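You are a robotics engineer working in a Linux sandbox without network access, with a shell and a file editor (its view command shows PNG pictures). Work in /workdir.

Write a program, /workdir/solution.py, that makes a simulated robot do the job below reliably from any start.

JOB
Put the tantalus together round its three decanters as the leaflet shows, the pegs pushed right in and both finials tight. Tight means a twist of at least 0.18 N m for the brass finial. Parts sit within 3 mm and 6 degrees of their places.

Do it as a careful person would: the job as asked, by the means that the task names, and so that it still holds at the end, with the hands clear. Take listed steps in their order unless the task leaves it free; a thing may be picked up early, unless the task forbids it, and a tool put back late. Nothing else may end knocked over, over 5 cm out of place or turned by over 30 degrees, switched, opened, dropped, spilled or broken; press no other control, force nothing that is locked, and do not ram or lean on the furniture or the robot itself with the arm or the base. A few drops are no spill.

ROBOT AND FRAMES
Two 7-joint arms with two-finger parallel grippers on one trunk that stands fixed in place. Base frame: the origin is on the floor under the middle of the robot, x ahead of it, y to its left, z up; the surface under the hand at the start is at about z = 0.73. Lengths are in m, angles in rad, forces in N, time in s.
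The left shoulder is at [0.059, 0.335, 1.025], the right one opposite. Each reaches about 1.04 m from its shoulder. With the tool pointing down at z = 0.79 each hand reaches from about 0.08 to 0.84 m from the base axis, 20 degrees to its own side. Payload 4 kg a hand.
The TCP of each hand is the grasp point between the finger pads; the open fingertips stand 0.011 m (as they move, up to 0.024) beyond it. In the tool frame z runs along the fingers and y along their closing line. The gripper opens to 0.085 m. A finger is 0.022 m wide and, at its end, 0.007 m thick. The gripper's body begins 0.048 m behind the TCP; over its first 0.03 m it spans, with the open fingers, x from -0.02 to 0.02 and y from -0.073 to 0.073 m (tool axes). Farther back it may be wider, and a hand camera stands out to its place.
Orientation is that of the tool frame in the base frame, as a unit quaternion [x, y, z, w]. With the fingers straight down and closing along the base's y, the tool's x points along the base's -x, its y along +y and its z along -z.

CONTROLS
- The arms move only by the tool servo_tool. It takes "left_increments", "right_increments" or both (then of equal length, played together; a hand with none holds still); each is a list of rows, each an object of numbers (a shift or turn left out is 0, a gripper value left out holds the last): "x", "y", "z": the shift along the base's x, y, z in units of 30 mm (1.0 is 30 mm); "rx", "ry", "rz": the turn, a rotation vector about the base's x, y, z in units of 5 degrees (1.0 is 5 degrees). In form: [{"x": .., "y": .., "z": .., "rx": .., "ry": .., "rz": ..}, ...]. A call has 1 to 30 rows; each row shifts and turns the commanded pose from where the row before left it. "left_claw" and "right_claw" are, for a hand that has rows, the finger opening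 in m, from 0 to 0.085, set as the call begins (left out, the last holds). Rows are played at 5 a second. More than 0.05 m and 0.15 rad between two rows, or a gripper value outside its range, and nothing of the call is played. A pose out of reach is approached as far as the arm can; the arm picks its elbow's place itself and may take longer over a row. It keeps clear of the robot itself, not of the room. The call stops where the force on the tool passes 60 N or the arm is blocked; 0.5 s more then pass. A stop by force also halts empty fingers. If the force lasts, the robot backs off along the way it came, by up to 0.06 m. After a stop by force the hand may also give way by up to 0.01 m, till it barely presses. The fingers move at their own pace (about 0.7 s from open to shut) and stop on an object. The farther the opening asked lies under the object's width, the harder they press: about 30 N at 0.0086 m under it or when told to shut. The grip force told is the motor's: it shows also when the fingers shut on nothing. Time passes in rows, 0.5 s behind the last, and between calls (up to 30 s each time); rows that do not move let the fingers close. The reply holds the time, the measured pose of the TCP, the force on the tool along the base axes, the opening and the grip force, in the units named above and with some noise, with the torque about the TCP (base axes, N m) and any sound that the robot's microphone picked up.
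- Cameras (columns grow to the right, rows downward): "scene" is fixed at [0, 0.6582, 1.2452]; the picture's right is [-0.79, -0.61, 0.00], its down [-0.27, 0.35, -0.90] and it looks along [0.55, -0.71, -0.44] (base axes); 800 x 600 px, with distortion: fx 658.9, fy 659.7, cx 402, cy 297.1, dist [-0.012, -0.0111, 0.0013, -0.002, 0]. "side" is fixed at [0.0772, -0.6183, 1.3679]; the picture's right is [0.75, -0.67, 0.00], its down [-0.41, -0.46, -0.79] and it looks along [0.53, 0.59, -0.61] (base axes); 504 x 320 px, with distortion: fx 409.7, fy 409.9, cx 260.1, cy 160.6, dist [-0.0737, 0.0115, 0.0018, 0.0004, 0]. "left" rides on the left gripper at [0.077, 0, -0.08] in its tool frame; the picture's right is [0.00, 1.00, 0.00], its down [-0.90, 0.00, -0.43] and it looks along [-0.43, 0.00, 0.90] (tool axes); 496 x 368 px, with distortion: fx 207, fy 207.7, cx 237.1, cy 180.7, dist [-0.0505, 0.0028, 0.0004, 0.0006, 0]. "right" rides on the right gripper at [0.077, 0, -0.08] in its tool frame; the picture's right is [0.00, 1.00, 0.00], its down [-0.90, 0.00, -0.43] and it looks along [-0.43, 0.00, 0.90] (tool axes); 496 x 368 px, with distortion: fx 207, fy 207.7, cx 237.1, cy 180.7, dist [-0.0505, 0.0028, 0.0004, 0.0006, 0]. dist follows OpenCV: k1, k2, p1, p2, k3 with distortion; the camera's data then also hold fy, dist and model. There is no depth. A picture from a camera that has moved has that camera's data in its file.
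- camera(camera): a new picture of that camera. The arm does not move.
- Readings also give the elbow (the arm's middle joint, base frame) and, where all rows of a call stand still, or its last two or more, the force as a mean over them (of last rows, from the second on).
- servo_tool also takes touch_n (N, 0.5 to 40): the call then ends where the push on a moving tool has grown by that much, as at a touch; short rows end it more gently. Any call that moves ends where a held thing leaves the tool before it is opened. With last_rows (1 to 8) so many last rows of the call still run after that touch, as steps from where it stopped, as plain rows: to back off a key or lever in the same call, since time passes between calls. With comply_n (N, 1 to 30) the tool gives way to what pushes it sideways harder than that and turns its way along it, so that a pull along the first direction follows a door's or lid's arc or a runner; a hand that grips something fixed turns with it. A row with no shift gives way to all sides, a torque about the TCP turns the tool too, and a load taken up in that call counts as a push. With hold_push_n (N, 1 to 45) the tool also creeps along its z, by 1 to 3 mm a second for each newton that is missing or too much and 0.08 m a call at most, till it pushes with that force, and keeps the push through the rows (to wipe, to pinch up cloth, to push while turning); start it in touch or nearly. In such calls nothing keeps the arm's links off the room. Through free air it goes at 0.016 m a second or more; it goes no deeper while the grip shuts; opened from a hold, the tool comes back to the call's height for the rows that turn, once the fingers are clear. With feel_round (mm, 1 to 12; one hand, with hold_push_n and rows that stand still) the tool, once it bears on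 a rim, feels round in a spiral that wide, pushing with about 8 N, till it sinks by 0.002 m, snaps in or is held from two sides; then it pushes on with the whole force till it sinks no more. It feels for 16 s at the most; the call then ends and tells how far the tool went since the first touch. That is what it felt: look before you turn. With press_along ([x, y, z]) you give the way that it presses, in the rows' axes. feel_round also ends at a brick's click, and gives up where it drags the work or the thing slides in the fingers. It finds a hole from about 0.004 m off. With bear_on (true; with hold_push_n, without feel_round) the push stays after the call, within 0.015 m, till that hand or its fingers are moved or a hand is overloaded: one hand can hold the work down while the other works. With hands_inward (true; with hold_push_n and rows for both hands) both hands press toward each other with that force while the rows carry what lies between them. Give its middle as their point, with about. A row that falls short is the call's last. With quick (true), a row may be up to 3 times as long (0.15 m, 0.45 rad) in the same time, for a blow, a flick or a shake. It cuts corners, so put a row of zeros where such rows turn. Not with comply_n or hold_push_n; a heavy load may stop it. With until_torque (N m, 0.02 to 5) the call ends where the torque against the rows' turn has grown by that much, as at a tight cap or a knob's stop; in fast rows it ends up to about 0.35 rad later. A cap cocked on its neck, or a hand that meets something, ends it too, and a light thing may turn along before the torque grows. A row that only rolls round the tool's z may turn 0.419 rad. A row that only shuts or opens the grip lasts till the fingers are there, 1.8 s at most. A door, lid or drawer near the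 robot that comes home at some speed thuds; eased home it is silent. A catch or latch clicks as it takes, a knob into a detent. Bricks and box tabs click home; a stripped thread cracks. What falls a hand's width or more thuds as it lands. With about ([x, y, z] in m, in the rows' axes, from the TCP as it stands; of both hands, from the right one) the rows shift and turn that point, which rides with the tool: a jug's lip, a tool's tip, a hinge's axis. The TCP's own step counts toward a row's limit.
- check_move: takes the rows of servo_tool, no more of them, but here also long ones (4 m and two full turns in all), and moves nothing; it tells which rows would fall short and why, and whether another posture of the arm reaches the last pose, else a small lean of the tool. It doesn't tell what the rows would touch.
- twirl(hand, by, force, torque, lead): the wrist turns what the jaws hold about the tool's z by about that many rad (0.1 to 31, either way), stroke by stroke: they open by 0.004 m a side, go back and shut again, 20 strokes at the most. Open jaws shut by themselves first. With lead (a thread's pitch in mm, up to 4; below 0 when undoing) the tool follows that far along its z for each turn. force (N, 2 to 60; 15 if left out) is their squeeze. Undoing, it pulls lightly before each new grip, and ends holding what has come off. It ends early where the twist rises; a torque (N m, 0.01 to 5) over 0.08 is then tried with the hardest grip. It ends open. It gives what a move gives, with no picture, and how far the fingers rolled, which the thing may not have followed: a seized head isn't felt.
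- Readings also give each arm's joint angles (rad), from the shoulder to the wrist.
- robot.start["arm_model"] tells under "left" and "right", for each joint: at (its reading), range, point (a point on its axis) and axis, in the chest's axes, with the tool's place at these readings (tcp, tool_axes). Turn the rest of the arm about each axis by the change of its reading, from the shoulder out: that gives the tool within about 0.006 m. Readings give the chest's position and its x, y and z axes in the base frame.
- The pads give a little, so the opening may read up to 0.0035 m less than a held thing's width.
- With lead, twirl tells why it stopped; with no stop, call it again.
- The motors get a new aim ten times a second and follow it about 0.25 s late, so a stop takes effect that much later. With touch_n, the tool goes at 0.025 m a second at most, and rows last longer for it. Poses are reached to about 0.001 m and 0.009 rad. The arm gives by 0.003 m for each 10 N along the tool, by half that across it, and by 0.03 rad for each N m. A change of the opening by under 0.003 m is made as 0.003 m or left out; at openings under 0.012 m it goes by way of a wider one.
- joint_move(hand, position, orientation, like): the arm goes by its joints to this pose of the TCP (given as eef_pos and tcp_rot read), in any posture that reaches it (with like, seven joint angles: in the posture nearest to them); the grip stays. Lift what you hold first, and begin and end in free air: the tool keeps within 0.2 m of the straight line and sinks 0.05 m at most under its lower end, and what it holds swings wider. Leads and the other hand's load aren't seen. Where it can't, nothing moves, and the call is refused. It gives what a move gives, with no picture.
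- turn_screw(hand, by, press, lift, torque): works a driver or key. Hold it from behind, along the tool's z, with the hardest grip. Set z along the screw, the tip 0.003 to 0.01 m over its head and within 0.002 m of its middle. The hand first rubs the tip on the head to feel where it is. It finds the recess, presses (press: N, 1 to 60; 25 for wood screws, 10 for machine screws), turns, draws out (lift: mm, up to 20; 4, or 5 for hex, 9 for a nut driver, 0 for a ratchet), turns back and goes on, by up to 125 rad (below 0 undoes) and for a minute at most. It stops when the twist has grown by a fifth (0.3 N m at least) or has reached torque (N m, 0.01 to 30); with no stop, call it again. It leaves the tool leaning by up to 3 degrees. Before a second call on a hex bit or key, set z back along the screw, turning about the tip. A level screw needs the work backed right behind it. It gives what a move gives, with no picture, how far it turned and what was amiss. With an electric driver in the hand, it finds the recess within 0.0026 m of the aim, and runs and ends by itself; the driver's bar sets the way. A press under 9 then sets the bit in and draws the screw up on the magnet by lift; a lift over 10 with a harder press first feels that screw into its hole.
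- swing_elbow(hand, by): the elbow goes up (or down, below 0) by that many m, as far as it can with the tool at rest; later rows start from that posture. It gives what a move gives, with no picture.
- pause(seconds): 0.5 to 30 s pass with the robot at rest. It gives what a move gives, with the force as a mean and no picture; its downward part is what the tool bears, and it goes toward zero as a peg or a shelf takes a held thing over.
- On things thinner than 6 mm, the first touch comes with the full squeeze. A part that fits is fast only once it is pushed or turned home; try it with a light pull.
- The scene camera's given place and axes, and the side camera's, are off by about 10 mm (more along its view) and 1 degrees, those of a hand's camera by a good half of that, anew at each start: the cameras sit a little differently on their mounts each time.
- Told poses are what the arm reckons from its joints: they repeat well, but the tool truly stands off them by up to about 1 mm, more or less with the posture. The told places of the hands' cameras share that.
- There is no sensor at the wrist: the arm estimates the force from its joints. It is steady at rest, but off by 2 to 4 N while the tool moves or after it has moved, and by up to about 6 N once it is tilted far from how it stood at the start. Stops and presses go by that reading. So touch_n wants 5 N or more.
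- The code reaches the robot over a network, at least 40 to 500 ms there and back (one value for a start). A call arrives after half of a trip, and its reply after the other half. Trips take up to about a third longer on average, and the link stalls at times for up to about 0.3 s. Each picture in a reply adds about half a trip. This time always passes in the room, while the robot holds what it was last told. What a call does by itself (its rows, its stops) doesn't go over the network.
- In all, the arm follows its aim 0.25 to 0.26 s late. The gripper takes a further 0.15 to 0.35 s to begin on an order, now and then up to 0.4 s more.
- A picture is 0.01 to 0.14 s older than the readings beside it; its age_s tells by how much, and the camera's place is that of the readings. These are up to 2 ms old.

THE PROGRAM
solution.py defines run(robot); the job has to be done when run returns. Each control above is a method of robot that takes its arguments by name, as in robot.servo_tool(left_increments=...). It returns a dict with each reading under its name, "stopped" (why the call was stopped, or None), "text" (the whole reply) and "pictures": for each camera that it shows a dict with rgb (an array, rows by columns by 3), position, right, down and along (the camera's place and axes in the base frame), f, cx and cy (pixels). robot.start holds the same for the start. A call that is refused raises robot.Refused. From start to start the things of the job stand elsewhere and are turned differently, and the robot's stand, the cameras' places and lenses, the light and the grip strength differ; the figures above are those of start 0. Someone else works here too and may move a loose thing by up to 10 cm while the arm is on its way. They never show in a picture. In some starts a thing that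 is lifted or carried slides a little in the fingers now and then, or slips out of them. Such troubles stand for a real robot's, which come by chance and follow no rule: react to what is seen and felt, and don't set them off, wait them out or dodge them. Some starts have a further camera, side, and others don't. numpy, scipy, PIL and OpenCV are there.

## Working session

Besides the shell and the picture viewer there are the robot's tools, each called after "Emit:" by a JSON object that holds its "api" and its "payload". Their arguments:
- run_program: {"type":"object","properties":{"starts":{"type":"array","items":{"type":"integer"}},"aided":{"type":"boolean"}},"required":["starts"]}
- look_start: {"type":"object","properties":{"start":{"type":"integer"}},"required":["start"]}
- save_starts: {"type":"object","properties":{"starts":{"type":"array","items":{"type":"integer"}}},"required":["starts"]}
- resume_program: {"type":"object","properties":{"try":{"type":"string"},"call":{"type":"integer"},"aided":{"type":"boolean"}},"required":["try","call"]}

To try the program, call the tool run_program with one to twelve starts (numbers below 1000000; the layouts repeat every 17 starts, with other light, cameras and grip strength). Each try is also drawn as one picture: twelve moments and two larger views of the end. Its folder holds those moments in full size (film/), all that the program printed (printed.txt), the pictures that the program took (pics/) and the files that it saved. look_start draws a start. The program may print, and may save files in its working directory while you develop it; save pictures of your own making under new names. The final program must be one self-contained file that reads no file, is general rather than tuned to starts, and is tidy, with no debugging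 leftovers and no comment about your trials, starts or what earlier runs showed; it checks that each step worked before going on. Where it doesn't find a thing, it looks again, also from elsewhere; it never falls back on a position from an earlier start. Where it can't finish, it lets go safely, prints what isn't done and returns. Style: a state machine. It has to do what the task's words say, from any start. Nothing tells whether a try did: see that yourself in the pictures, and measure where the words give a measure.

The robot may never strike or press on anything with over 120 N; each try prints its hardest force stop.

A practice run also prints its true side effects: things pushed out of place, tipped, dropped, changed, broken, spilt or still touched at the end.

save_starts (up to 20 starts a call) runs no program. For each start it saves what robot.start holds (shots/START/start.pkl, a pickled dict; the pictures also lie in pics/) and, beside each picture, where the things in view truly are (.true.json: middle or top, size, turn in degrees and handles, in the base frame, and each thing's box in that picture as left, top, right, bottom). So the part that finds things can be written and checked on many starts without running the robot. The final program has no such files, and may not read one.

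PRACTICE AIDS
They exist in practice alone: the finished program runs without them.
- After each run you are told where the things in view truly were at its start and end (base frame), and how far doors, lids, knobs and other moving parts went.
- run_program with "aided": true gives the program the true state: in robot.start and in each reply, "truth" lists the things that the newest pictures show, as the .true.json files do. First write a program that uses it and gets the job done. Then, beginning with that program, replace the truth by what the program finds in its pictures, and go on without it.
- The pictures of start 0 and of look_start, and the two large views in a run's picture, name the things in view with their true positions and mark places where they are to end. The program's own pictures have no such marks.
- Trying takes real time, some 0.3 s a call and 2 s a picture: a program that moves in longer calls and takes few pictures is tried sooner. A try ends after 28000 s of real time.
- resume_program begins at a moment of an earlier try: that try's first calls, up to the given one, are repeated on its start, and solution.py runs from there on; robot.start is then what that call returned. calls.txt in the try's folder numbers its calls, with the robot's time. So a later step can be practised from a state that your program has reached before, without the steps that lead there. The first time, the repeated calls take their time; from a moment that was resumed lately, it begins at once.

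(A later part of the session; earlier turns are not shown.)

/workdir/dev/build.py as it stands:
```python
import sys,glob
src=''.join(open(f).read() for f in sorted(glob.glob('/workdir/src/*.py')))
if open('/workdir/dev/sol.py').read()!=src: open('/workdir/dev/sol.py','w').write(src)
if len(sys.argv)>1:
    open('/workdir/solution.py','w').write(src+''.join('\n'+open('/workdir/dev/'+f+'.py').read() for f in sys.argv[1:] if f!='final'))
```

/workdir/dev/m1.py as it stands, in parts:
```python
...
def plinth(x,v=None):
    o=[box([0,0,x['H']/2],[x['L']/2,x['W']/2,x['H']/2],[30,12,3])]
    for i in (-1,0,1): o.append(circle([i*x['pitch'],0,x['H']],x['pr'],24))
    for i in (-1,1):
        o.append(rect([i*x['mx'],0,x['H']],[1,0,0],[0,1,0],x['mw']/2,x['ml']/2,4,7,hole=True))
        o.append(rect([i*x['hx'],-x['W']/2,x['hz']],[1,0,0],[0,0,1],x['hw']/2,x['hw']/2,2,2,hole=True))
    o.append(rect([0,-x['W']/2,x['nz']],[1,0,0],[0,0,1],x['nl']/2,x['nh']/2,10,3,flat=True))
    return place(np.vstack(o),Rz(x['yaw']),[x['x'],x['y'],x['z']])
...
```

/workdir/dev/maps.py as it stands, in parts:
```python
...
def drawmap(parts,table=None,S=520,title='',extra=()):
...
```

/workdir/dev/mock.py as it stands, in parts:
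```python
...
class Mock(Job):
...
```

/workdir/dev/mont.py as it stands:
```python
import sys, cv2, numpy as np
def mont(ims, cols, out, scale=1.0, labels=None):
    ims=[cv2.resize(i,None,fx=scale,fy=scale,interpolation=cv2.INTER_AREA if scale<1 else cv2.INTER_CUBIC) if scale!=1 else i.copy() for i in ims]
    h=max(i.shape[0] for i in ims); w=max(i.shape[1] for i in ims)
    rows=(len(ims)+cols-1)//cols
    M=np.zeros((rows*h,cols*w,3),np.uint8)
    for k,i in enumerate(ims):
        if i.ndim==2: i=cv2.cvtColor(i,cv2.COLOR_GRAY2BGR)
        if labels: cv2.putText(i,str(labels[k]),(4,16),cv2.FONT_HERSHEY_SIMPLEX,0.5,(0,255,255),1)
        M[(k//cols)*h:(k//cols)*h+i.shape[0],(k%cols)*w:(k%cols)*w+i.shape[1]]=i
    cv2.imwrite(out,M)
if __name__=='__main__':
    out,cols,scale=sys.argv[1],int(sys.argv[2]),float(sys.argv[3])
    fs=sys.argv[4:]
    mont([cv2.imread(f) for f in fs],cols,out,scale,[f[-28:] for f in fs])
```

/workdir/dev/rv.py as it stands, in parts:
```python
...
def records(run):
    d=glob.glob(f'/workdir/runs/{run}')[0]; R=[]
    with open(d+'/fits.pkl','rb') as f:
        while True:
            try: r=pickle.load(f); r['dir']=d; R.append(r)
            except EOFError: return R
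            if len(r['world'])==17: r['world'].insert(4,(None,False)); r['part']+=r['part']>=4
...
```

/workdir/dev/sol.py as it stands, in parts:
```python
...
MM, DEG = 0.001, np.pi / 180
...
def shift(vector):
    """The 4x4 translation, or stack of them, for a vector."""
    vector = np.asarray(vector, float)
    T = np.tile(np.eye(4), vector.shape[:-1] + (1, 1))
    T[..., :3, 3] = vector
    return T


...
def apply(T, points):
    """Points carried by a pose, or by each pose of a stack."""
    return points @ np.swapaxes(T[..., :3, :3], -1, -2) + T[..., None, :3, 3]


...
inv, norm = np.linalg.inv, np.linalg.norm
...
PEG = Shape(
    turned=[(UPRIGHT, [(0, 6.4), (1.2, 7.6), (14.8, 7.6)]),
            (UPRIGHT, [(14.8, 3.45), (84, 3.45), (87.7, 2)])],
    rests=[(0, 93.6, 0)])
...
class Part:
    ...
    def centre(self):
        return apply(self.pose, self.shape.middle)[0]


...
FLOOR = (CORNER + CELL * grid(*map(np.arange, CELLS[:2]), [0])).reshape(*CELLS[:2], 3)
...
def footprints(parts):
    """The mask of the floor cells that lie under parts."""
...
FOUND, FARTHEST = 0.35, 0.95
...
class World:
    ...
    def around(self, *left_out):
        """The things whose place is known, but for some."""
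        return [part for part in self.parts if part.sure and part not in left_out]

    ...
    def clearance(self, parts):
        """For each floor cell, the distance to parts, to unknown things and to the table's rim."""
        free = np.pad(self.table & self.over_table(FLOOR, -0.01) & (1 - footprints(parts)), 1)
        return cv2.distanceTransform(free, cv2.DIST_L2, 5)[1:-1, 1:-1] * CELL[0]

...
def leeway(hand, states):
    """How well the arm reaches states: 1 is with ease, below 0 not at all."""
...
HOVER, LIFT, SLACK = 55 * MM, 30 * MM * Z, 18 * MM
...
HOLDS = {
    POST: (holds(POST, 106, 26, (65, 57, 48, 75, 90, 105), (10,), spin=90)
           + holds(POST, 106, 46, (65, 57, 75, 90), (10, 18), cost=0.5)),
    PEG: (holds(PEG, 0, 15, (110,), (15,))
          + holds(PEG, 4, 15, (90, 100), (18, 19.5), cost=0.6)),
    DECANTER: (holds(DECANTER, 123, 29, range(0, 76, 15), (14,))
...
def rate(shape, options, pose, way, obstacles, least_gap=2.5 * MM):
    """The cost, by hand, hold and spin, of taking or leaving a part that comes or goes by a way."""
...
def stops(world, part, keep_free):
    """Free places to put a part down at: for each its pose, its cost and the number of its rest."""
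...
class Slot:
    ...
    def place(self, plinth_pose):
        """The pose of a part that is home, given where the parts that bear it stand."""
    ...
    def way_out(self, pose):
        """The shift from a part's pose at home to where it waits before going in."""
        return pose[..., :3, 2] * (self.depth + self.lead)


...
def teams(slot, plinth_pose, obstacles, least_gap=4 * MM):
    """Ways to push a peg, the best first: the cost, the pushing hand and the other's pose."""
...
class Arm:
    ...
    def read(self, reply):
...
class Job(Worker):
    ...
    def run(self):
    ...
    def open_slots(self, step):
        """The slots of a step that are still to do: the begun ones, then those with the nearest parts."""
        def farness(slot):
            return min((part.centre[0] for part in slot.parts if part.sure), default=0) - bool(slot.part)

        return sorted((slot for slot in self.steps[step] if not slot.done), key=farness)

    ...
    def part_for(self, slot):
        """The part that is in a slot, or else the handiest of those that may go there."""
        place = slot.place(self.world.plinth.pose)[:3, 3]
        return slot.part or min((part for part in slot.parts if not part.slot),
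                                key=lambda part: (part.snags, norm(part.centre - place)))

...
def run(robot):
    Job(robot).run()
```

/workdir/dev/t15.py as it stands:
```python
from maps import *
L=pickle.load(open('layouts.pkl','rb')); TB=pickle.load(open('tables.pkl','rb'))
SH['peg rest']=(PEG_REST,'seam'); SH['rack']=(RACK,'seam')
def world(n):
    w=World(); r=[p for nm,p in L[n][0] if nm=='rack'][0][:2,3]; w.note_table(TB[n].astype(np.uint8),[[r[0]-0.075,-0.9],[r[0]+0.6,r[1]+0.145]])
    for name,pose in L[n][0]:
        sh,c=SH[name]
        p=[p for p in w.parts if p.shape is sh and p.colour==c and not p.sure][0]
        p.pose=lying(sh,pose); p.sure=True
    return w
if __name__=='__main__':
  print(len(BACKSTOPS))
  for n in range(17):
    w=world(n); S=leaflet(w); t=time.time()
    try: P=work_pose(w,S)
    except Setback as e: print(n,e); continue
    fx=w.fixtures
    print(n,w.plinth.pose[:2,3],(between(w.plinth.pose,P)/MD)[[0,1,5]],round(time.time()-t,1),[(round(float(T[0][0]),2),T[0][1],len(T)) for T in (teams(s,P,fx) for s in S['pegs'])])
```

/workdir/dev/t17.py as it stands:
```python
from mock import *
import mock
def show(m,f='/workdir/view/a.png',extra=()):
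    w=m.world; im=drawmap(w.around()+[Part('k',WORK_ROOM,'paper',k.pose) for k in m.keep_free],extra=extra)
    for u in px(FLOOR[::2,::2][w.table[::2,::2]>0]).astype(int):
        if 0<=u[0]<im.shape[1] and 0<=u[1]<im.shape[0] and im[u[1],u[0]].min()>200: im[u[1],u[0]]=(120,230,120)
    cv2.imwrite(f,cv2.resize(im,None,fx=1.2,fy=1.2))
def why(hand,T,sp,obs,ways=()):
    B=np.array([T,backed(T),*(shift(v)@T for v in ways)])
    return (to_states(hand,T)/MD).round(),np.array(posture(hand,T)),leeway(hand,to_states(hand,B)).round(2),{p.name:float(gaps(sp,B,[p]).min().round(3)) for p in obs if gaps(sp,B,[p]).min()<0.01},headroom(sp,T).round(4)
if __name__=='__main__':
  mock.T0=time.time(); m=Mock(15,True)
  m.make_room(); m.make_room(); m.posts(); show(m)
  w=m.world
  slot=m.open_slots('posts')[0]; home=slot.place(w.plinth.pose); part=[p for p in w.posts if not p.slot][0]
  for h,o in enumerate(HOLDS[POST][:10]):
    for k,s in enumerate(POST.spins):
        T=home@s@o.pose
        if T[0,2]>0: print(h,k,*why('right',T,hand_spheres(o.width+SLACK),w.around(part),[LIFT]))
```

```bash
cd /workdir/dev; grep -v "^      [a-z]" ../runs/024_start19/log.txt | awk '($1>=770 && $1<=778) || ($1>=804 && $1<=840)' | sed 's/  */ /g; s/\[ /[/g; s/ \]/]/g' | cut -c1-175 | grep -v SWING; cat mock.py util.py
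```

```text
 770 1238 lower F [0.2 -0.3 -1.5]
 773 1243 -> [0.2 -0.3 -0.2 0.1 0.1 0.3] F [0.6 -0.9 1.5]
 776 1247 fit finial q 0.84 x1 d [-0. 0.1 0. 0. 0. 0.] err [0.2 -0.3 0.] tilt 0/0
 776 1247 PEGS cpu 108
 776 1247 SETBACK the hands don't get at the peg
 776 1247 RECOVER cpu 127
 806 1325 go r [625 -567 808 0 -25 270] n3 6s twist 257/259 bend 0.90 q [-0.234, 0.908, -0.091, 1.342, 0.651, 0.922, 1.342]
 807 1325 -> 4 views
 807 1325 SEEK cpu 131
 807 1325 MAKE_ROOM cpu 131
 807 1325 POSTS cpu 132
 807 1325 PEGS cpu 132
 808 1325 take peg right [626. -559. 756. 0. 6. 90.] -> [709. -6. 756. 0. 6. 210.] stop
 811 1335 go r [626 -553 811 0 6 90] n3 10s twist 122/104 bend 0.97 q [-0.08, 0.934, 0.497, 1.246, -0.344, 1.004, -1.007]
 812 1335 fit peg q 0.87 x1 d [0.1 -0.1 0. -0. -0. 0.] err [0.6 -0.5 -0.] tilt 94/86
 818 1344 fit peg q 0.78 x2 d [0. 0.3 0. 0. 0. -0.1] err [0.6 -0.2 -0.] tilt 94/86
 822 1350 -> w 15.7 F [0.6 -0.8 -0.7]
 825 1358 go r [709 -6 786 0 6 210] n4 8s twist 183/183 bend 1.18 q [0.456, 1.185, -0.016, 0.675, 0.014, 1.169, 0.054]
 825 1358 put_down 
 826 1358 fit peg held q 1.00 x1 d [0.3 -0.3 0. -0. 0. -0.1] err [0.2 0.2 0.2] tilt 94/86
 830 1363 lower F [0.8 -1.7 -2.3]
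 834 1370 -> [1.1 1. 0.1 0.2 -0.4 -0.4] F [-0.6 -0.8 4.3]
 837 1374 fit peg q 0.88 x1 d [0.3 0.2 0. 0. 0. 0.1] err [0.7 0. -0.] tilt 94/86
 837 1374 PEGS cpu 133
 839 1381 go r [431 -469 1049 0 0 280] n4 7s twist 297/300 bend 1.32 q [-0.555, 0.229, -0.248, 1.595, 0.058, 1.323, 2.046]
 839 1381 SETBACK the hands don't get at the peg
 839 1381 RECOVER cpu 138
from t15 import *
import traceback
class Refused(Exception): pass
class Fake:
    Refused=Refused
    def __init__(s,n):
        s.start=pickle.load(open(f'/workdir/shots/{n}/start.pkl','rb')); s.t=0; s.calls=0
        s.pose={h:toolof(s.start,h) for h in HANDS}; s.w={h:0.085 for h in HANDS}
        s.tw={h:np.pi-OUTWARD[h]*s.start[h+'_joint angles'][6] for h in HANDS}; s.want=None; s.worst=1; s.f={h:np.zeros(3) for h in HANDS}
    def reply(s,stopped=None):
        r={'stopped':stopped,'time':s.t}
        for h in HANDS:
            r[h+'_eef_pos']=s.pose[h][:3,3]; r[h+'_tcp_rot']=Rotation.from_matrix(s.pose[h][:3,:3]).as_quat(); r[h+'_width']=s.w[h]
            r[h+'_joint angles']=[1,1,0,1,1,1]+[(np.pi-s.tw[h])*OUTWARD[h]]; r[h+'_force']=s.f[h]
        return r
    def servo_tool(s,**k):
        s.calls+=1; n=0
        for h in HANDS:
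            rows=k.get(h+'_increments',[]); assert len(rows)<=30
            if h+'_increments' in k: assert rows
            t=0
            for row in rows:
                m=np.array([row.get(a,0) for a in ('x','y','z','rx','ry','rz')])*ROW_UNITS
                if norm(m[:3])>0.05 or norm(m[3:])>0.15: raise Refused(f'row {m}')
                s.pose[h]=moved(s.pose[h],m); s.tw[h]=wound(posture(h,s.pose[h])[3],s.tw[h])
                t+=max(0.2,norm(m[:3])/0.025 if 'touch_n' in k else 0)
                s.worst=min(s.worst,leeway(h,to_states(h,s.pose[h],s.tw[h])))
            n=max(n,t)
            if h+'_claw' in k: s.w[h]=k[h+'_claw'] or s.want or 0
        s.t+=n+0.8
        return s.reply()
    def swing_elbow(s,**k): return s.reply()
    def check_move(s,**k):
        for v in k.values(): assert len(v)<=30
        s.t+=0.3; return {}
    def twirl(s,hand,by,**k): s.t+=by*5; s.w[hand]=0.038; return {'fingers rolled':by,**s.reply('the twist at the wrist rose to the torque asked for' if by>5 else None)}
class Mock(Job):
    def __init__(s,n,verbose):
        s.n=n; super().__init__(Fake(n)); s.world=world(n); s.steps=leaflet(s.world); s.v=verbose; s.legs=[]; s.world.follow_up=lambda part,*a:(part.pose,1)
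    def survey(s):
        for p in s.world.parts: p.sure=True
        return 'make_room'
    def see(s,arm): s.robot.t+=0.5; return None
    def spot(s,part,views,within=0): pass
    def seek(s): return s.survey()
    def track(s,arm,view): pass
    def locate(s,slot,views): return slot.place(s.world.plinth.pose)
    def measure(s,slot,views):
        if slot.part.shape is FINIAL and getattr(s,'tight',0): slot.out=0
        slot.part.pose=s.locate(slot,views)@shift(Z*np.sign(slot.depth)*slot.out)
        return slot.out
    def tighten(s,slot): s.tight=1; super().tighten(slot); s.tight=0
    def check(s):
        s.look_round(s.world.plinth.centre+0.1*Z,0.2); return 'finish'
    def lower(s,arm,goal): s.slide(arm,goal,4*MM,touch_n=7); return True
    def push(s,arm,ahead,distance,limit,stay=None):
        d=distance-(7*MM if limit>25 or limit==20 else 6*MM if limit==22 else 0)
        s.slide(arm,shift(ahead*d)@arm.pose); s.robot.t+=d/0.002; return d,limit+1 if limit>21 else 10
    def take(s,arm,part,leg):
        s.robot.want=leg.width
        s.legs.append(f"{part.name.split()[-1][:3]}{arm.hand[0].upper()}{'*' if leg.stop is not None else ''}")
        if s.v: print('  take',part.name,arm.hand,(to_states(arm.hand,leg.take)/MD).round(),'->',(to_states(arm.hand,leg.leave)/MD).round(),'stop' if leg.stop is not None else '',round(s.robot.t),round(time.time()-T0))
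        try: super().take(arm,part,leg)
        finally: s.robot.want=None
    def move_plinth(s):
        s.robot.want=None; return super().move_plinth()
if __name__=='__main__':
    ns=[int(a) for a in sys.argv[1:] if a!='v']
    for n in ns:
        T0=time.time(); m=Mock(n,'v' in sys.argv)
        try: m.run()
        except Exception: print(traceback.format_exc(limit=-1)[-200:])
        print(f'== {n}: sim {m.robot.t:.0f} s, calls {m.robot.calls}, cpu {time.time()-T0:.0f}, leeway {m.robot.worst:.2f}',' '.join(m.legs),dict(m.setbacks),flush=True)
import sys,os,pickle,json,glob,time
sys.path.insert(0,'/workdir/dev')
os.system('python3 /workdir/dev/build.py')
from sol import *
from mont import mont
np.set_printoptions(suppress=True,precision=2,linewidth=200)
def load(run): return pickle.load(open(glob.glob(f'/workdir/runs/{run}*/shots.pkl')[0],'rb'))
def toolof(r,h,pre=''):
    T=shift(r[pre+h+'_eef_pos']); T[:3,:3]=Rotation.from_quat(r[pre+h+'_tcp_rot']).as_matrix(); return T
def oldview(s,mount):
    h=s['cam']; C=shift(s['position']); C[:3,:3]=np.c_[s['right'],s['down'],s['along']]
    v=View(s,mount,C@inv(CAMT),s.get('r_'+h+'_width',0.085)); v.truth=s.get('truth'); return v
CAMT=shift((0.077,0,-0.08)); CAMT[:3,:3]=np.c_[Y,unit(np.array([-0.9023,0,-0.431])),unit(np.array([-0.431,0,0.9023]))]
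def canvas(v,sc=2,gam=0.8,mask=False):
    im=(((v.rgb/255.)**gam)*255).astype(np.uint8)[...,::-1].copy()
    if mask: im[...,0][v.open==0]=120
    return cv2.resize(im,None,fx=sc,fy=sc,interpolation=cv2.INTER_CUBIC)
def dots(im,px,sc=2,col=(0,255,255)):
    for u in (px+.5)*sc-.5:
        if abs(u).max()<1e4: cv2.circle(im,(int(round(u[0]*8)),int(round(u[1]*8))),6,col,-1,cv2.LINE_AA,3)
def overlay(v,parts,sc=2,mask=False,gam=0.8):
    im=canvas(v,sc,gam,mask); parts=[p for p in parts if p.pose is not None]
    for p in parts:
        t=Trace(v,p.shape,p.pose,[q for q in parts if q is not p],3)
        if len(t.local):
            o,w=t.match(1.0); ok=(w>0.2)&(abs(o)<0.9)
            dots(im,t.pixels[ok],sc,(0,255,0)); dots(im,t.pixels[~ok],sc,(255,0,255))
    return im
def crop(im,v,P,half,sc):
    c=np.round(v.project(np.array(P)[None])[0]*sc).astype(int); h=int(half*sc)
    im=cv2.copyMakeBorder(im,h,h,h,h,0); c=np.clip(c,0,[im.shape[1]-2*h,im.shape[0]-2*h]); return im[c[1]:c[1]+2*h,c[0]:c[0]+2*h]
SH={'tantalus plinth':(PLINTH,'wood'),'end post':(POST,'wood'),'locking bar':(BAR,'wood'),'brass peg':(PEG,'brass'),'brass finial':(FINIAL,'brass'),'tantalus leaflet':(LEAFLET,'paper')}
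for c in ('red','green','blue'): SH[c+' decanter']=(DECANTER,c); SH[c+' stopper']=(STOPPER,c)
def truepart(t):
    """pose from a truth entry (axis direction of lying round things is a guess from yaw)"""
    sh,c=SH[t['name']]; p=Part(t['name'],sh,c); yaw=t['yaw']*DEG; tilt=t.get('tilt',0)*DEG
    if sh is POST and tilt>0.5: R=turn(Z*yaw)@turn(X*np.pi/2)
    elif sh is PEG: R=turn(Z*(yaw-np.pi/2))@turn(Y*tilt)
    elif sh is LEAFLET: R=turn(Z*(yaw+np.pi/2))@turn(Y*36*DEG)
    elif sh.round: R=turn(Z*(yaw-np.pi/2))@turn(Y*tilt)
    else: R=turn(Z*yaw)
    p.pose=shift(t['centre'])@R@shift(-sh.middle*(1 if sh is not BAR else np.array([1,1,29/27.75]))); return p
M0=moved(np.eye(4),np.array([-2.24,-2.92,7.61,3.44,4.98,0.37])*1e-3)

def fitdims(make,x0,groups,prior=3.0,iters=6):
    """groups: list of (pose, firmness, views, others)"""
    from scipy.spatial import cKDTree
    x=np.array(x0,float); poses=[g[0].copy() for g in groups]; n=len(x)
    for it in range(iters):
        sp=[2.5,2,1.5,1.2,1,1][min(it,5)]; part=Part('p',make(x),'x'); TG=[]
        for gi,(p0,F,views,others) in enumerate(groups):
            for v in views:
                t=Trace(v,part.shape,poses[gi],others,5)
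                if len(t.local)<6: continue
                o,w=t.match(sp); TG.append((gi,v,t.pixels+o[:,None]*t.normal,t.normal,w,t.local))
        def res(shape,poses):
            out=[]
            for gi,v,q,nn,w,loc in TG:
                E=shape.edges(apply(inv(poses[gi]),v.pose[:3,3])[0]); k=cKDTree(E[:,:3]).query(loc)[1]
                E=carried(poses[gi],E[k]); px=v.project(E[:,:3]); al=unit(v.project(E[:,:3]+1e-4*E[:,3:6])-px); m=al[:,::-1]*(-1,1); m*=np.sign((m*nn).sum(1))[:,None]
                out.append(((px-q)*m).sum(1))
            return np.concatenate(out)
        W=np.concatenate([t[4] for t in TG]); r=res(part.shape,poses); J=[]
        for k in range(n):
            e=np.zeros(n); e[k]=0.15; J.append(np.clip((res(make(x+e),poses)-res(make(x-e),poses))/0.3,-3,3))
        for gi in range(len(groups)):
            for k in range(6):
                e=np.zeros(6); e[k]=1e-4 if k<3 else 1e-3; P=list(poses); P[gi]=moved(poses[gi],e); J.append((res(part.shape,P)-r)/e[k])
        J=np.array(J).T; w=W/(1+(r/(0.45*sp))**2)/0.3; H=J.T@(J*w[:,None]); g=J.T@(w*r)
        H[:n,:n]+=np.eye(n)/prior**2; g[:n]+=(x-x0)/prior**2
        for gi,G in enumerate(groups):
            s=slice(n+6*gi,n+6*gi+6); H[s,s]+=G[1]; g[s]+=G[1]@between(G[0],poses[gi])
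        d=-np.linalg.solve(H,g); x+=d[:n]
        for gi in range(len(groups)): poses[gi]=moved(poses[gi],d[n+6*gi:n+6*gi+6])
    print('x',np.round(x,1),'sd',np.round(np.sqrt(np.diag(inv(H)))[:n],1),'n',len(r),'inl',round(((abs(r)<0.8)&(W>0.2)).mean(),2))
    for G,P in zip(groups,poses): print('   moved',np.round(between(G[0],P)/np.repeat((MM,DEG),3),1))
    return x,poses
def starttruth(n):
    T={}
    for f in glob.glob(f'/workdir/shots/{n}/pics/*.true.json'):
        for t in json.load(open(f))['things']: T[(t['name'],tuple(t['centre']))]=t
    return list(T.values())
def tp(s,name,near=None):
    L=[truepart(t) for t in (s.get('truth') or starttruth(0)) if t['name']==name]
    if near is not None: L.sort(key=lambda p:norm(p.centre[:2]-near))
    return L[0]
MD=np.repeat((MM,DEG),3)
def surveyrun(n): return sorted(glob.glob(f'/workdir/runs/01[678]_start{n}'))[-1]
def surveydata(n,calibrated=True):
    S=pickle.load(open(surveyrun(n)+'/shots.pkl','rb'))
    M={h:np.eye(4) for h in HANDS}
    if calibrated: M=pickle.load(open('/workdir/dev/mounts.pkl','rb'))[n]
    V=[]
    for s in S:
        v=View(s,M[s['cam']],camera_pose(s)@inv(s['camt']),s['r_'+s['cam']+'_width']); v.tag=s['tag']; v.hand=s['cam']; V.append(v)
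    T={}
    for s in S:
        for t in s['truth']:
            if t['name'] in SH: T[(t['name'],tuple(t['centre']))]=t
    parts=[truepart(t) for t in T.values()]
    pegs=[p.centre for p in parts if p.shape is PEG]; mid=np.mean(pegs,0)*(1,1,0)+Z*TABLE
    for name,sh,off in (('peg rest',PEG_REST,(0.003,0,0)),('rack',RACK,(-0.022,0.215,0))):
        p=Part(name,sh,'seam'); p.pose=shift(mid+off); parts.append(p)
    return V,M,parts
def named(parts,name): return [p for p in parts if name in p.name]
def colourviews(V):
    for h in HANDS:
        ref=table_light([v for v in V if v.hand==h and v.tag=='survey'])
        for v in V:
            if v.hand==h: v.sort_colours(ref)
PAL=np.array([(30,70,130),(0,220,255),(0,0,255),(0,255,0),(255,80,0),(255,255,255),(70,70,70),(200,200,0)],float)
def paint(c): return np.clip(c[...,:8].astype(float)@PAL,0,255).astype(np.uint8)
import sol
def poseerr(p,pose,truth):
    L=[q for q in truth if q.shape is p.shape and (q.colour==p.colour or p.colour=='seam')]
    if not L: return 'no truth '+str(apply(pose,p.shape.middle)[0].round(3)),0
    c=apply(pose,p.shape.middle)[0]; q=min(L,key=lambda q:norm(q.centre-c))
    a=np.arccos(np.clip(q.pose[:3,2]@pose[:3,2],-1,1))/DEG
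    if not p.shape.round: a=max(a,np.arccos(min(1,abs(q.pose[:3,0]@pose[:3,0])))/DEG)
    return f'{((c-q.centre)/MM).round(1)} {a:.1f}',max(norm(c-q.centre)/MM,a)
```

```bash
cd /workdir/dev; cat drop.py; cat t15.py | head -30; sed -n 1,25p maps.py
```

```text
from t17 import *
class Drop(Mock):
    def __init__(s,n,seed,verbose=False):
        super().__init__(n,verbose); s.rng=np.random.default_rng(seed); s.kind=[POST,PEG,DECANTER,STOPPER,BAR,FINIAL][seed%6]; s.skip=s.rng.integers(2); s.dropped=None
    def take(s,arm,part,leg):
        super().take(arm,part,leg)
        if part.shape is s.kind and not s.dropped:
            s.skip-=1
            if s.skip>=0 and s.kind is not BAR: return
            w=s.world
            for _ in range(500):
                k=s.rng.integers(len(part.shape.rests)); u=s.rng.uniform(0,1)**2
                xy=leg.take[:2,3]*(1-u)+leg.leave[:2,3]*u+s.rng.normal(0,0.05,2)
                pose=shift([*xy,TABLE])@turn(Z*s.rng.uniform(0,7))@part.shape.rests[k]
                if w.over_table(apply(pose,part.shape.skin),-0.005).all() and gaps(part.shape.spheres(),pose,w.around(part))>1*MM and all(gaps(o.shape.spheres(),o.pose,[Part('',part.shape,pose=pose)])>MM for o in w.around(part)): break
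            else: return
            s.slide(arm,shift(Z*0.12)@arm.pose)
            arm.load=None; part.pose=lying(part.shape,pose); s.dropped=part; s.info=f'{part.name} rest {k} at {(xy*1000).round()}'; s.legs.append('DROP')
            s.snap=[(p.pose,p.slot) for p in w.parts]
            raise Setback('dropped')
    def insert(s,arm,slot):
        super().insert(arm,slot)
        if s.dropped and s.dropped.slot and s.kind is not BAR: raise Done
    def feed(s,arm,stay,slot):
        super().feed(arm,stay,slot)
        if s.dropped and s.dropped.slot: raise Done
class Done(Exception): pass
if __name__=='__main__':
    import io,contextlib
    for seed in eval(sys.argv[1]):
        n=seed*7%17; mock.T0=T0=time.time(); m=Drop(n,seed); out=io.StringIO(); ok=False
        try:
            with contextlib.redirect_stdout(out): m.run()
            ok='together' in out.getvalue()
        except Done: ok=True
        except Exception: print(traceback.format_exc(limit=-1)[-200:])
        after=m.legs[m.legs.index('DROP')+1:][:8] if 'DROP' in m.legs else ''
        print('ok  ' if ok else 'FAIL',seed,n,getattr(m,'info',''),f'cpu {time.time()-T0:.0f}',' '.join(after),sum(m.setbacks.values())-1,'' if ok else out.getvalue().split('\n')[1],flush=True)
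from maps import *
L=pickle.load(open('layouts.pkl','rb')); TB=pickle.load(open('tables.pkl','rb'))
SH['peg rest']=(PEG_REST,'seam'); SH['rack']=(RACK,'seam')
def world(n):
    w=World(); r=[p for nm,p in L[n][0] if nm=='rack'][0][:2,3]; w.note_table(TB[n].astype(np.uint8),[[r[0]-0.075,-0.9],[r[0]+0.6,r[1]+0.145]])
    for name,pose in L[n][0]:
        sh,c=SH[name]
        p=[p for p in w.parts if p.shape is sh and p.colour==c and not p.sure][0]
        p.pose=lying(sh,pose); p.sure=True
    return w
if __name__=='__main__':
  print(len(BACKSTOPS))
  for n in range(17):
    w=world(n); S=leaflet(w); t=time.time()
    try: P=work_pose(w,S)
    except Setback as e: print(n,e); continue
    fx=w.fixtures
    print(n,w.plinth.pose[:2,3],(between(w.plinth.pose,P)/MD)[[0,1,5]],round(time.time()-t,1),[(round(float(T[0][0]),2),T[0][1],len(T)) for T in (teams(s,P,fx) for s in S['pegs'])])
from util import *
COL={'wood':(30,70,130),'brass':(0,200,230),'red':(0,0,255),'green':(0,170,0),'blue':(255,60,0),'paper':(200,200,200),'seam':(130,190,210),'pale':(130,190,210)}
def px(P,S=520): 
    P=np.asarray(P); return np.stack([(0.62-P[...,1])*S,(1.05-P[...,0])*S],-1)
def drawmap(parts,table=None,S=520,title='',extra=()):
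    im=np.full((int(0.85*S),int(1.28*S),3),255,np.uint8)
    if table is not None: cv2.polylines(im,[px(table,S).astype(np.int32)],True,(0,0,0),1)
    for x in np.arange(0.2,1.05,0.1): cv2.line(im,(0,int((1.05-x)*S)),(im.shape[1],int((1.05-x)*S)),(235,235,235)); cv2.putText(im,f'{x:.1f}',(0,int((1.05-x)*S)),0,0.3,(0,0,0))
    for y in np.arange(-0.6,0.61,0.1): cv2.line(im,(int((0.62-y)*S),0),(int((0.62-y)*S),im.shape[0]),(235,235,235) if abs(y)>.01 else (180,180,180))
    for p in parts:
        if p.pose is None: continue
        for s in p.shape.solids:
            if s[6]>0: c=s[:3]+hoops(UPRIGHT,[-s[5],s[5]],[s[3]]*2,12)
            else: c=s[:3]+s[3:6]*grid(*[(-1,1)]*3)
            h=cv2.convexHull(px(apply(p.pose,c),S).astype(np.float32))[:,0]
            cv2.polylines(im,[np.round(h*8).astype(np.int32)],True,COL[p.colour],1,cv2.LINE_AA,3)
    for sph,col in extra:
        for s in sph: cv2.circle(im,tuple(np.round(px(s[:3],S)).astype(int)),int(s[3]*S),col,1)
    cv2.putText(im,title,(30,15),0,0.5,(0,0,0))
    return im
if __name__=='__main__':
    import sol
    sol.DEBUG=lambda *a:0
    L={}
    for n in range(17):
```

```bash
cd /workdir/dev; cat > st.py <<'E'
"""Mock job restored to the state of a real run at call n:  python3 st.py run n  -> continues in the mock"""
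import mock
from mock import *
from rv import records
def state(run,n,verbose=True):
    r=[q for q in records(run) if q['n']<=n][-1]; lay=int(run.split('start')[1])%17
    m=Mock(lay,verbose); w=m.world; mock.T0=time.time()
    for p,(pose,sure) in zip(w.parts,r['world']):
        if pose is not None: p.pose,p.sure=pose.copy(),True
    if r['quality'] and r['quality']>FOUND: w.parts[r['part']].pose=r['pose'].copy()
    for step,slots in m.steps.items():
        for s in slots:
            for p in s.parts:
                if not p.slot and all(h.part for h in s.hosts) and norm(p.centre-apply(w.plinth.pose@s.pose,p.shape.middle)[0])<6*MM: p.slot=s; s.done=True
    w.table|=cv2.dilate(footprints(w.around(*w.fixtures)),np.ones((11,11)))
    m.plinth_placed=all(s.done for s in m.steps['posts'])
    return m
def show(m,extra=(),S=800):
    cv2.imwrite('/workdir/view/a.png',drawmap(m.world.parts,np.array([[*m.world.top[0],0],[m.world.top[0,0],m.world.top[1,1],0],[*m.world.top[1],0],[m.world.top[1,0],m.world.top[0,1],0]]),S,extra=extra))
if __name__=='__main__':
    m=state(sys.argv[1],int(sys.argv[2])); show(m); sol.MOST_SETBACKS=int(sys.argv[3]) if len(sys.argv)>3 else 1
    m.run(); print(m.legs)
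E
cat > t60.py <<'E'
from st import *
m=state('024_start19',837); w=m.world; show(m)
slot=m.open_slots('pegs')[0]; peg=m.part_for(slot)
print(slot.pose[:3,3],peg.centre,w.plinth.centre,np.arctan2(w.plinth.pose[1,0],w.plinth.pose[0,0])/DEG)
T=teams(slot,w.plinth.pose,w.around(w.plinth,peg)); print([(round(c,2),p) for c,p,_ in T][:40:4])
home=slot.place(w.plinth.pose); ss=home[:3,2]*slot.short
r=rate(PEG,HOLDS[PEG],shift(ss)@home,slot.way_out(home)-ss,w.around(peg))
print([ (round(np.arccos(h.pose[2,2])/DEG),round(h.cost,2)) for h in HOLDS[PEG]])
print(r.min(-1)); print(r.argmin(-1))
r=rate(PEG,HOLDS[PEG],peg.pose,LIFT,w.around(peg)); print(r.min(-1))
E
python3 t60.py
```

```text
[ 0.13 -0.06  0.02] [0.75 0.02 0.74] [ 0.58 -0.15  0.75] -97.10977533633418
[(np.float64(0.01), 'left'), (np.float64(0.1), 'left'), (np.float64(0.17), 'left'), (np.float64(0.52), 'left'), (np.float64(0.75), 'left')]
[(70, np.float64(0.0)), (70, 0.0), (80, np.float64(0.74)), (80, np.float64(0.89)), (90, 0.6), (90, 0.75), (80, 0.74), (80, 0.89), (90, np.float64(0.6)), (90, np.float64(0.75))]
[[0.   1.56 0.09 0.09 0.26 0.2  1.48 1.4   inf  inf]
 [0.59 1.47 0.19 0.16 0.08 0.07 0.19 0.16 0.07 0.07]]
[[ 6 17  5  5 16 16 16 16  0  0]
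 [ 5 17  8  4 20 20 20 16  8  8]]
[[ inf  inf  inf  inf  inf  inf 1.09 1.09  inf  inf]
 [ inf  inf  inf  inf  inf  inf 0.39 0.39  inf  inf]]
```

View /workdir/view/a.png

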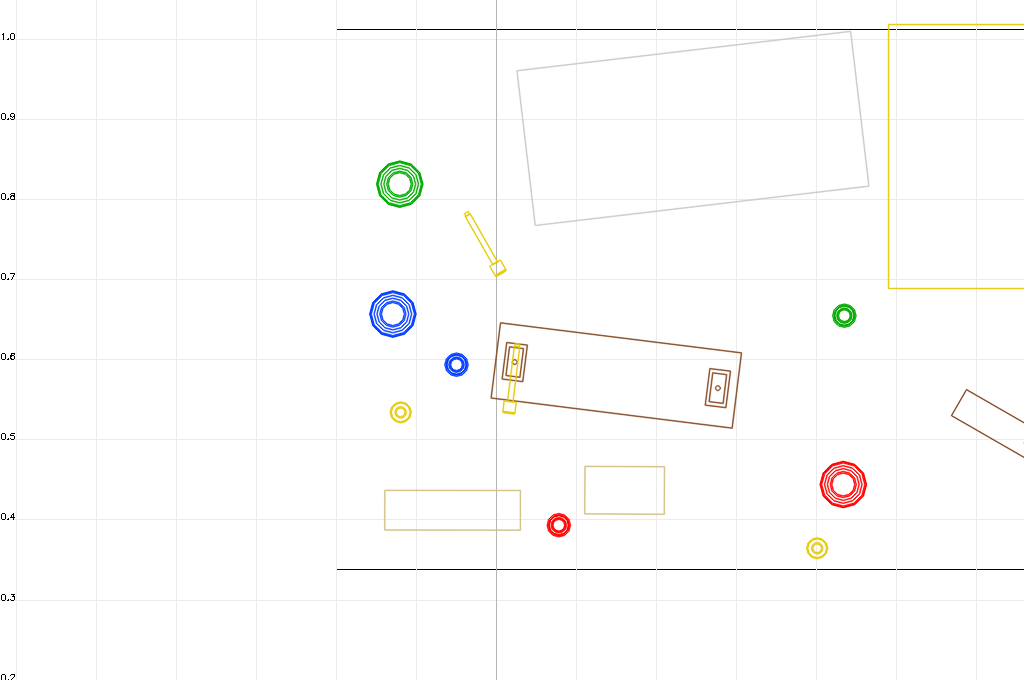

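```bash
cd /workdir/dev; cat > t61.py <<'E'
from st import *
m=state(sys.argv[1],int(sys.argv[2])); w=m.world
fp=sol.find_path
def f(hand,a,b,*k):
    r=fp(hand,a,b,*k)
    if r is None: print('   no path',hand,(a/MD).round(),(b/MD).round(),leeway(hand,a).round(2),leeway(hand,b).round(2))
    return r
sol.find_path=f; sol.MOST_SETBACKS=int(sys.argv[3])
m.run(); print(m.legs)
E
python3 t61.py 024_start19 837 0 | cut -c1-170 | head -30; grep "short:" ../runs/024_start19/log.txt | head -5 | cut -c1-250
```

```text
   no path left [710.  -5. 786.  -0.   6. 210.] [ 425. -250.  765.   30.    9.  176.] 0.15 0.09
   no path left [710.  -5. 788.  -0.   6. 210.] [ 425. -250.  766.   30.    9.  176.] 0.15 0.09
pegs: the hands don't get at the peg
Not done: 1 of the pegs, 3 of the decanters, 3 of the stoppers, 1 of the bar, 2 of the finials
[]
```

```bash
cd /workdir/dev; cat >> t60.py <<'E'
for pose,cost,num in stops(w,peg,[]):
    r=rate(PEG,HOLDS[PEG],shift(2*MM*Z)@pose,LIFT,w.around(peg)).min(-1)
    print(apply(pose,PEG.middle)[0][:2],round(np.arctan2(pose[1,2],pose[0,2])/DEG),round(cost,2),r[0].round(1))
cl=w.clearance(w.around()); cv2.imwrite('/workdir/view/a.png',cv2.resize((cl.clip(0,0.1)*2550).astype(np.uint8)[::-1,::-1],None,fx=3,fy=3))
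E
python3 t60.py | tail -36
```

```text
[ 0.7  -0.34] 180 0.73 [inf inf inf inf inf inf inf inf inf inf]
[ 0.7  -0.34] 180 0.48 [inf inf inf inf inf inf inf inf inf inf]
[ 0.67 -0.36] 180 0.31 [inf inf inf inf inf inf inf inf inf inf]
[ 0.7  -0.34] 180 0.68 [inf inf inf inf inf inf inf inf inf inf]
[ 0.7  -0.34] 180 0.4 [inf inf inf inf inf inf inf inf inf inf]
[ 0.67 -0.36] 180 0.16 [inf inf inf inf inf inf inf inf inf inf]
[ 0.68 -0.33] -150 0.7 [inf inf inf inf inf inf inf inf inf inf]
[ 0.68 -0.33] -150 0.45 [inf inf inf inf inf inf inf inf inf inf]
[ 0.68 -0.33] -150 0.3 [inf inf inf inf inf inf inf inf inf inf]
[ 0.7  -0.32] -150 0.65 [inf inf inf inf inf inf inf inf inf inf]
[ 0.68 -0.33] -150 0.37 [inf inf inf inf inf inf inf inf inf inf]
[ 0.68 -0.33] -150 0.15 [inf inf inf inf inf inf inf inf inf inf]
[ 0.7  -0.24] -120 0.64 [inf inf inf inf inf inf inf inf inf inf]
[ 0.7  -0.24] -120 0.41 [inf inf inf inf inf inf inf inf inf inf]
[ 0.68 -0.32] -120 0.29 [inf inf inf inf inf inf inf inf inf inf]
[ 0.7  -0.24] -120 0.58 [inf inf inf inf inf inf inf inf inf inf]
[ 0.7  -0.24] -120 0.3 [inf inf inf inf inf inf inf inf inf inf]
[ 0.68 -0.32] -120 0.14 [inf inf inf inf inf inf inf inf inf inf]
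[ 0.7  -0.17] -90 0.57 [inf inf inf inf inf inf inf inf inf inf]
[ 0.7 -0.2] -90 0.36 [inf inf inf inf inf inf inf inf inf inf]
[ 0.68 -0.32] -90 0.29 [inf inf inf inf inf inf inf inf inf inf]
[ 0.7  -0.17] -90 0.51 [inf inf inf inf inf inf inf inf inf inf]
[ 0.7  -0.17] -90 0.24 [inf inf inf inf inf inf inf inf inf inf]
[ 0.68 -0.32] -90 0.14 [inf inf inf inf inf inf inf inf inf inf]
[ 0.71 -0.26] -60 0.67 [inf inf inf inf inf inf inf inf inf inf]
[ 0.71 -0.29] -60 0.43 [inf inf inf inf inf inf inf inf inf inf]
[ 0.7  -0.34] -60 0.3 [inf inf inf inf inf inf inf inf inf inf]
[ 0.71 -0.26] -60 0.61 [inf inf inf inf inf inf inf inf inf inf]
[ 0.71 -0.26] -60 0.33 [inf inf inf inf inf inf inf inf inf inf]
[ 0.7  -0.34] -60 0.16 [inf inf inf inf inf inf inf inf inf inf]
[ 0.7  -0.36] -30 0.72 [inf inf inf inf inf inf inf inf inf inf]
[ 0.7  -0.36] -30 0.47 [inf inf inf inf inf inf inf inf inf inf]
[ 0.7  -0.36] -30 0.31 [inf inf inf inf inf inf inf inf inf inf]
[ 0.7  -0.36] -30 0.68 [inf inf inf inf inf inf inf inf inf inf]
[ 0.7  -0.36] -30 0.39 [inf inf inf inf inf inf inf inf inf inf]
[ 0.7  -0.36] -30 0.16 [inf inf inf inf inf inf inf inf inf inf]
```

View /workdir/view/a.png

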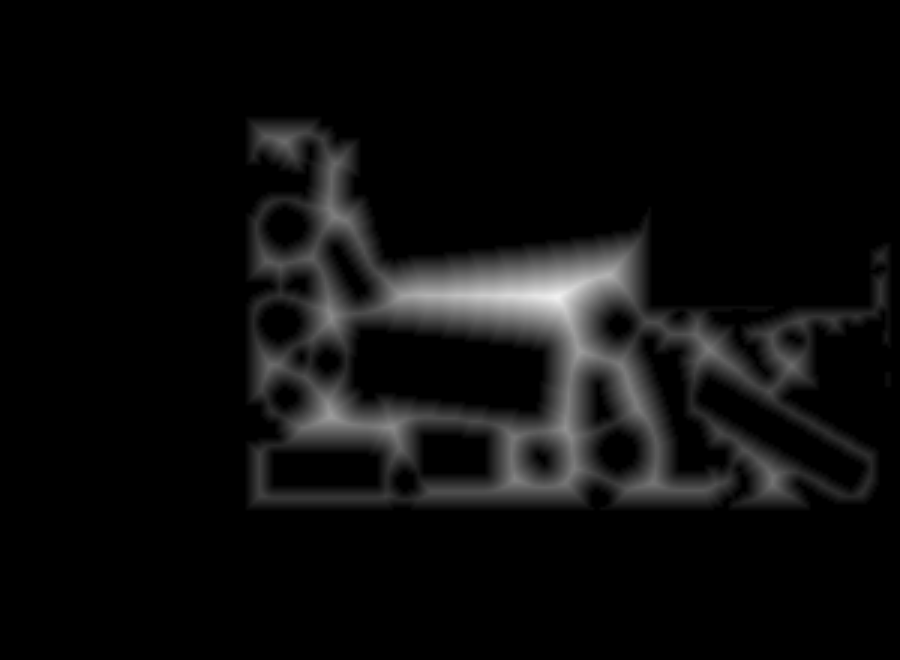

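```bash
cd /workdir/dev; python3 - <<'E'
s=open('st.py').read()
s=s.replace("    for p,(pose,sure) in zip(w.parts,r['world']):","    w.table|=cv2.dilate(footprints(w.around(*w.fixtures)),np.ones((11,11))); w.table[FLOOR[...,1]<w.plinth.centre[1]-0.2]=1\n    for p,(pose,sure) in zip(w.parts,r['world']):")
open('st.py','w').write(s)
E
python3 t60.py | tail -72 | grep -v "inf inf inf inf inf inf inf inf inf inf"; grep "fit plinth\|MOVE_PLINTH\|take \|SETBACK\|gone\|back_up" ../runs/024_start26/log.txt | awk '$1>270' | sed 's/  */ /g; s/\[ /[/g; s/ \]/]/g' | cut -c1-150 | head -60
```

```text
 275 500 take red stopper left [445. 100. 751. 0. 60. 270.] -> [475. -258. 757. 0. -40. 270.] stop
 309 558 take peg right [336. 22. 762. -15. -20. 363.] -> [480. 147. 763. -15. -20. 363.] 
 332 590 fit plinth q 0.98 x1 d [-1.4 0.6 0. 0. 0. 0.2] err [-1.5 1.1 -0.1] tilt 0/0 yaw -89.6/-90.0
 332 590 back_up 
 332 590 SETBACK the other hand does not get behind the plinth
 348 617 take green decanter left [712. 250. 865. 0. 30. 105.] -> [383. -413. 865. 0. 30. 105.] stop
 381 670 take blue decanter left [561. 223. 863. 0. 45. 90.] -> [550. -320. 863. 0. 45. 90.] stop
 411 724 take peg right [336. -39. 761. 0. -20. 361.] -> [478. 143. 764. -0. -20. 360.] 
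 431 752 fit plinth q 0.98 x1 d [1.1 -0.9 0. 0. 0. -0.2] err [-0.4 0.2 -0.1] tilt 0/0 yaw -89.8/-90.0
 431 752 back_up 
 436 762 fit plinth q 0.98 x1 d [-0.9 0. 0. 0. 0. 0.2] err [-0.3 0.2 -0.1] tilt 0/0 yaw -89.6/-90.0
 440 767 fit plinth q 0.98 x2 d [0.1 -0. 0. 0. 0. 0.] err [-0.2 0.2 -0.1] tilt 0/0 yaw -89.6/-90.0
 456 795 -> gone 9.4 18
 458 796 fit plinth q 0.96 x1 d [-0.6 -0.7 0. 0. 0. 0.5] err [-0.8 0.5 -0.1] tilt 0/0 yaw -89.0/-89.0
 463 802 fit plinth q 0.97 x2 d [0.2 0.1 0. 0. 0. 0.1] err [-0.6 0.5 -0.1] tilt 0/0 yaw -88.9/-89.0
 471 817 -> gone 11.9 15
 473 818 fit plinth q 0.93 x1 d [-3.3 -0.3 0. 0. 0. 1.] err [-1.9 0.3 -0.1] tilt 0/0 yaw -87.9/-88.0
 480 826 fit plinth q 0.91 x1 d [0. 0.3 0. 0. 0. -0.3] err [-1.9 0.6 -0.1] tilt 0/0 yaw -88.2/-88.0
 483 829 fit plinth q 0.96 x2 d [0.6 -0.5 0. 0. 0. 0.4] err [-0.3 0.1 -0.1] tilt 0/0 yaw -87.8/-88.0
 488 835 fit plinth q 0.96 x3 d [0. 0.1 0. 0. 0. -0.] err [-0.3 0.2 -0.1] tilt 0/0 yaw -87.8/-88.0
 502 860 -> gone 11.4 16
 504 861 fit plinth q 0.96 x1 d [-1.4 0.1 0. 0. 0. 0.4] err [-1.6 0.3 -0.1] tilt 0/0 yaw -87.4/-88.0
 509 867 fit plinth q 0.98 x2 d [0.3 -0.1 0. 0. 0. 0.1] err [-1.4 0.2 -0.1] tilt 0/0 yaw -87.3/-88.0
 524 892 -> gone 11.3 15
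 526 893 fit plinth q 0.94 x1 d [-3.2 0.2 0. 0. 0. 1.] err [-1.5 1.4 -0.1] tilt 0/0 yaw -86.3/-86.0
 532 900 fit plinth q 0.96 x1 d [0.2 -0.9 0. 0. 0. 0.1] err [-1.3 0.5 -0.1] tilt 0/0 yaw -86.2/-86.0
 537 906 fit plinth q 0.96 x2 d [0.3 -0. 0. 0. 0. -0.] err [-1. 0.5 -0.1] tilt 0/0 yaw -86.2/-86.0
 550 928 -> gone 11.8 16
 552 929 fit plinth q 0.94 x1 d [-2.1 0.1 0. 0. 0. 0.5] err [-1.1 0.6 -0.1] tilt 0/0 yaw -85.7/-86.0
 557 935 fit plinth q 0.96 x2 d [0.2 -0.2 0. 0. 0. 0.2] err [-1. 0.4 -0.1] tilt 0/0 yaw -85.5/-85.0
 562 941 fit plinth q 0.97 x3 d [0.1 -0.2 0. 0. 0. 0.1] err [-0.8 0.2 -0.1] tilt 0/0 yaw -85.4/-85.0
 567 947 fit plinth q 0.97 x4 d [0. -0.1 0. 0. 0. 0.] err [-0.8 0.1 -0.1] tilt 0/0 yaw -85.4/-85.0
 583 974 -> gone 12.3 15
 585 975 fit plinth q 0.96 x1 d [-2.2 -0.3 0. 0. 0. 0.7] err [-0.9 -0.3 -0.1] tilt 0/0 yaw -84.7/-85.0
 585 975 SETBACK the peg sits awry in the fingers
 605 1019 MOVE_PLINTH cpu 106
 608 1026 fit plinth q 0.86 x1 d [0.3 0.6 0. 0. 0. 0.1] err [-0.6 0.3 -0.1] tilt 0/0 yaw -84.5/-85.0
 618 1044 fit plinth q 0.87 x1 d [-0.8 0.2 0. 0. 0. 0.2] err [-0.7 0.9 -0.1] tilt 0/0 yaw -84.2/-84.0
 618 1044 MOVE_PLINTH cpu 108
 621 1050 take peg right [583. -428. 756. 0. -4. 88.] -> [493. 129. 765. -30. -0. 186.] 
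 641 1085 back_up 
 659 1118 -> gone 20.8 12
 669 1137 -> gone 41.9 6
 672 1141 fit plinth q 0.52 x1 d [-5.5 -1.6 0. 0. 0. 1.9] err [-0.2 0.3 -0.1] tilt 0/0 yaw -82.3/-82.0
 695 1190 -> gone 22.0 26
 699 1195 fit plinth q 0.95 x1 d [-3. -1.3 0. 0. 0. 0.3] err [-1.2 0. -0.1] tilt 0/0 yaw -82.0/-82.0
 710 1225 take peg right [404. -592. 756. -0. -6. 119.] -> [451. -114. 756. 0. -6. 240.] stop
 724 1248 SETBACK the peg slipped out of the fingers
 831 1426 take peg right [389. -600. 758. 0. -6. 110.] -> [451. -114. 758. 0. -6. 240.] stop
 863 1479 take peg left [451. -113. 756. 0. -6. 240.] -> [512. -122. 767. -0. -10. 8.] 
 882 1513 fit plinth q 0.92 x1 d [0.2 -0. 0. 0. 0. -0.2] err [-0.6 0.3 -0.1] tilt 0/0 yaw -82.1/-82.0
 882 1513 back_up 
 887 1524 fit plinth q 0.96 x1 d [-0.4 -0.1 0. 0. 0. -0.1] err [-1. 0.2 -0.1] tilt 0/0 yaw -82.3/-82.0
 890 1527 fit plinth q 0.95 x2 d [0.2 0.1 0. 0. 0. 0.] err [0.2 0.3 -0.1] tilt 0/0 yaw -82.2/-82.0
 904 1549 -> gone 9.4 15
 906 1551 fit plinth q 0.94 x1 d [-1.9 0.6 0. 0. 0. -0.9] err [0.4 2. -0.1] tilt 0/0 yaw -83.2/-83.0
 911 1557 fit plinth q 0.93 x2 d [-0.6 -1.1 0. 0. 0. 0.1] err [-0.2 0.9 -0.1] tilt 0/0 yaw -83.1/-83.0
 915 1561 fit plinth q 0.92 x3 d [-0. 0. 0. 0. 0. 0.] err [-0.2 0.9 -0.1] tilt 0/0 yaw -83.1/-83.0
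 926 1582 -> gone 10.0 16
 928 1583 fit plinth q 0.93 x1 d [-0.9 -1. 0. 0. 0. -0.7] err [-0.2 0.9 -0.1] tilt 0/0 yaw -83.7/-84.0
```

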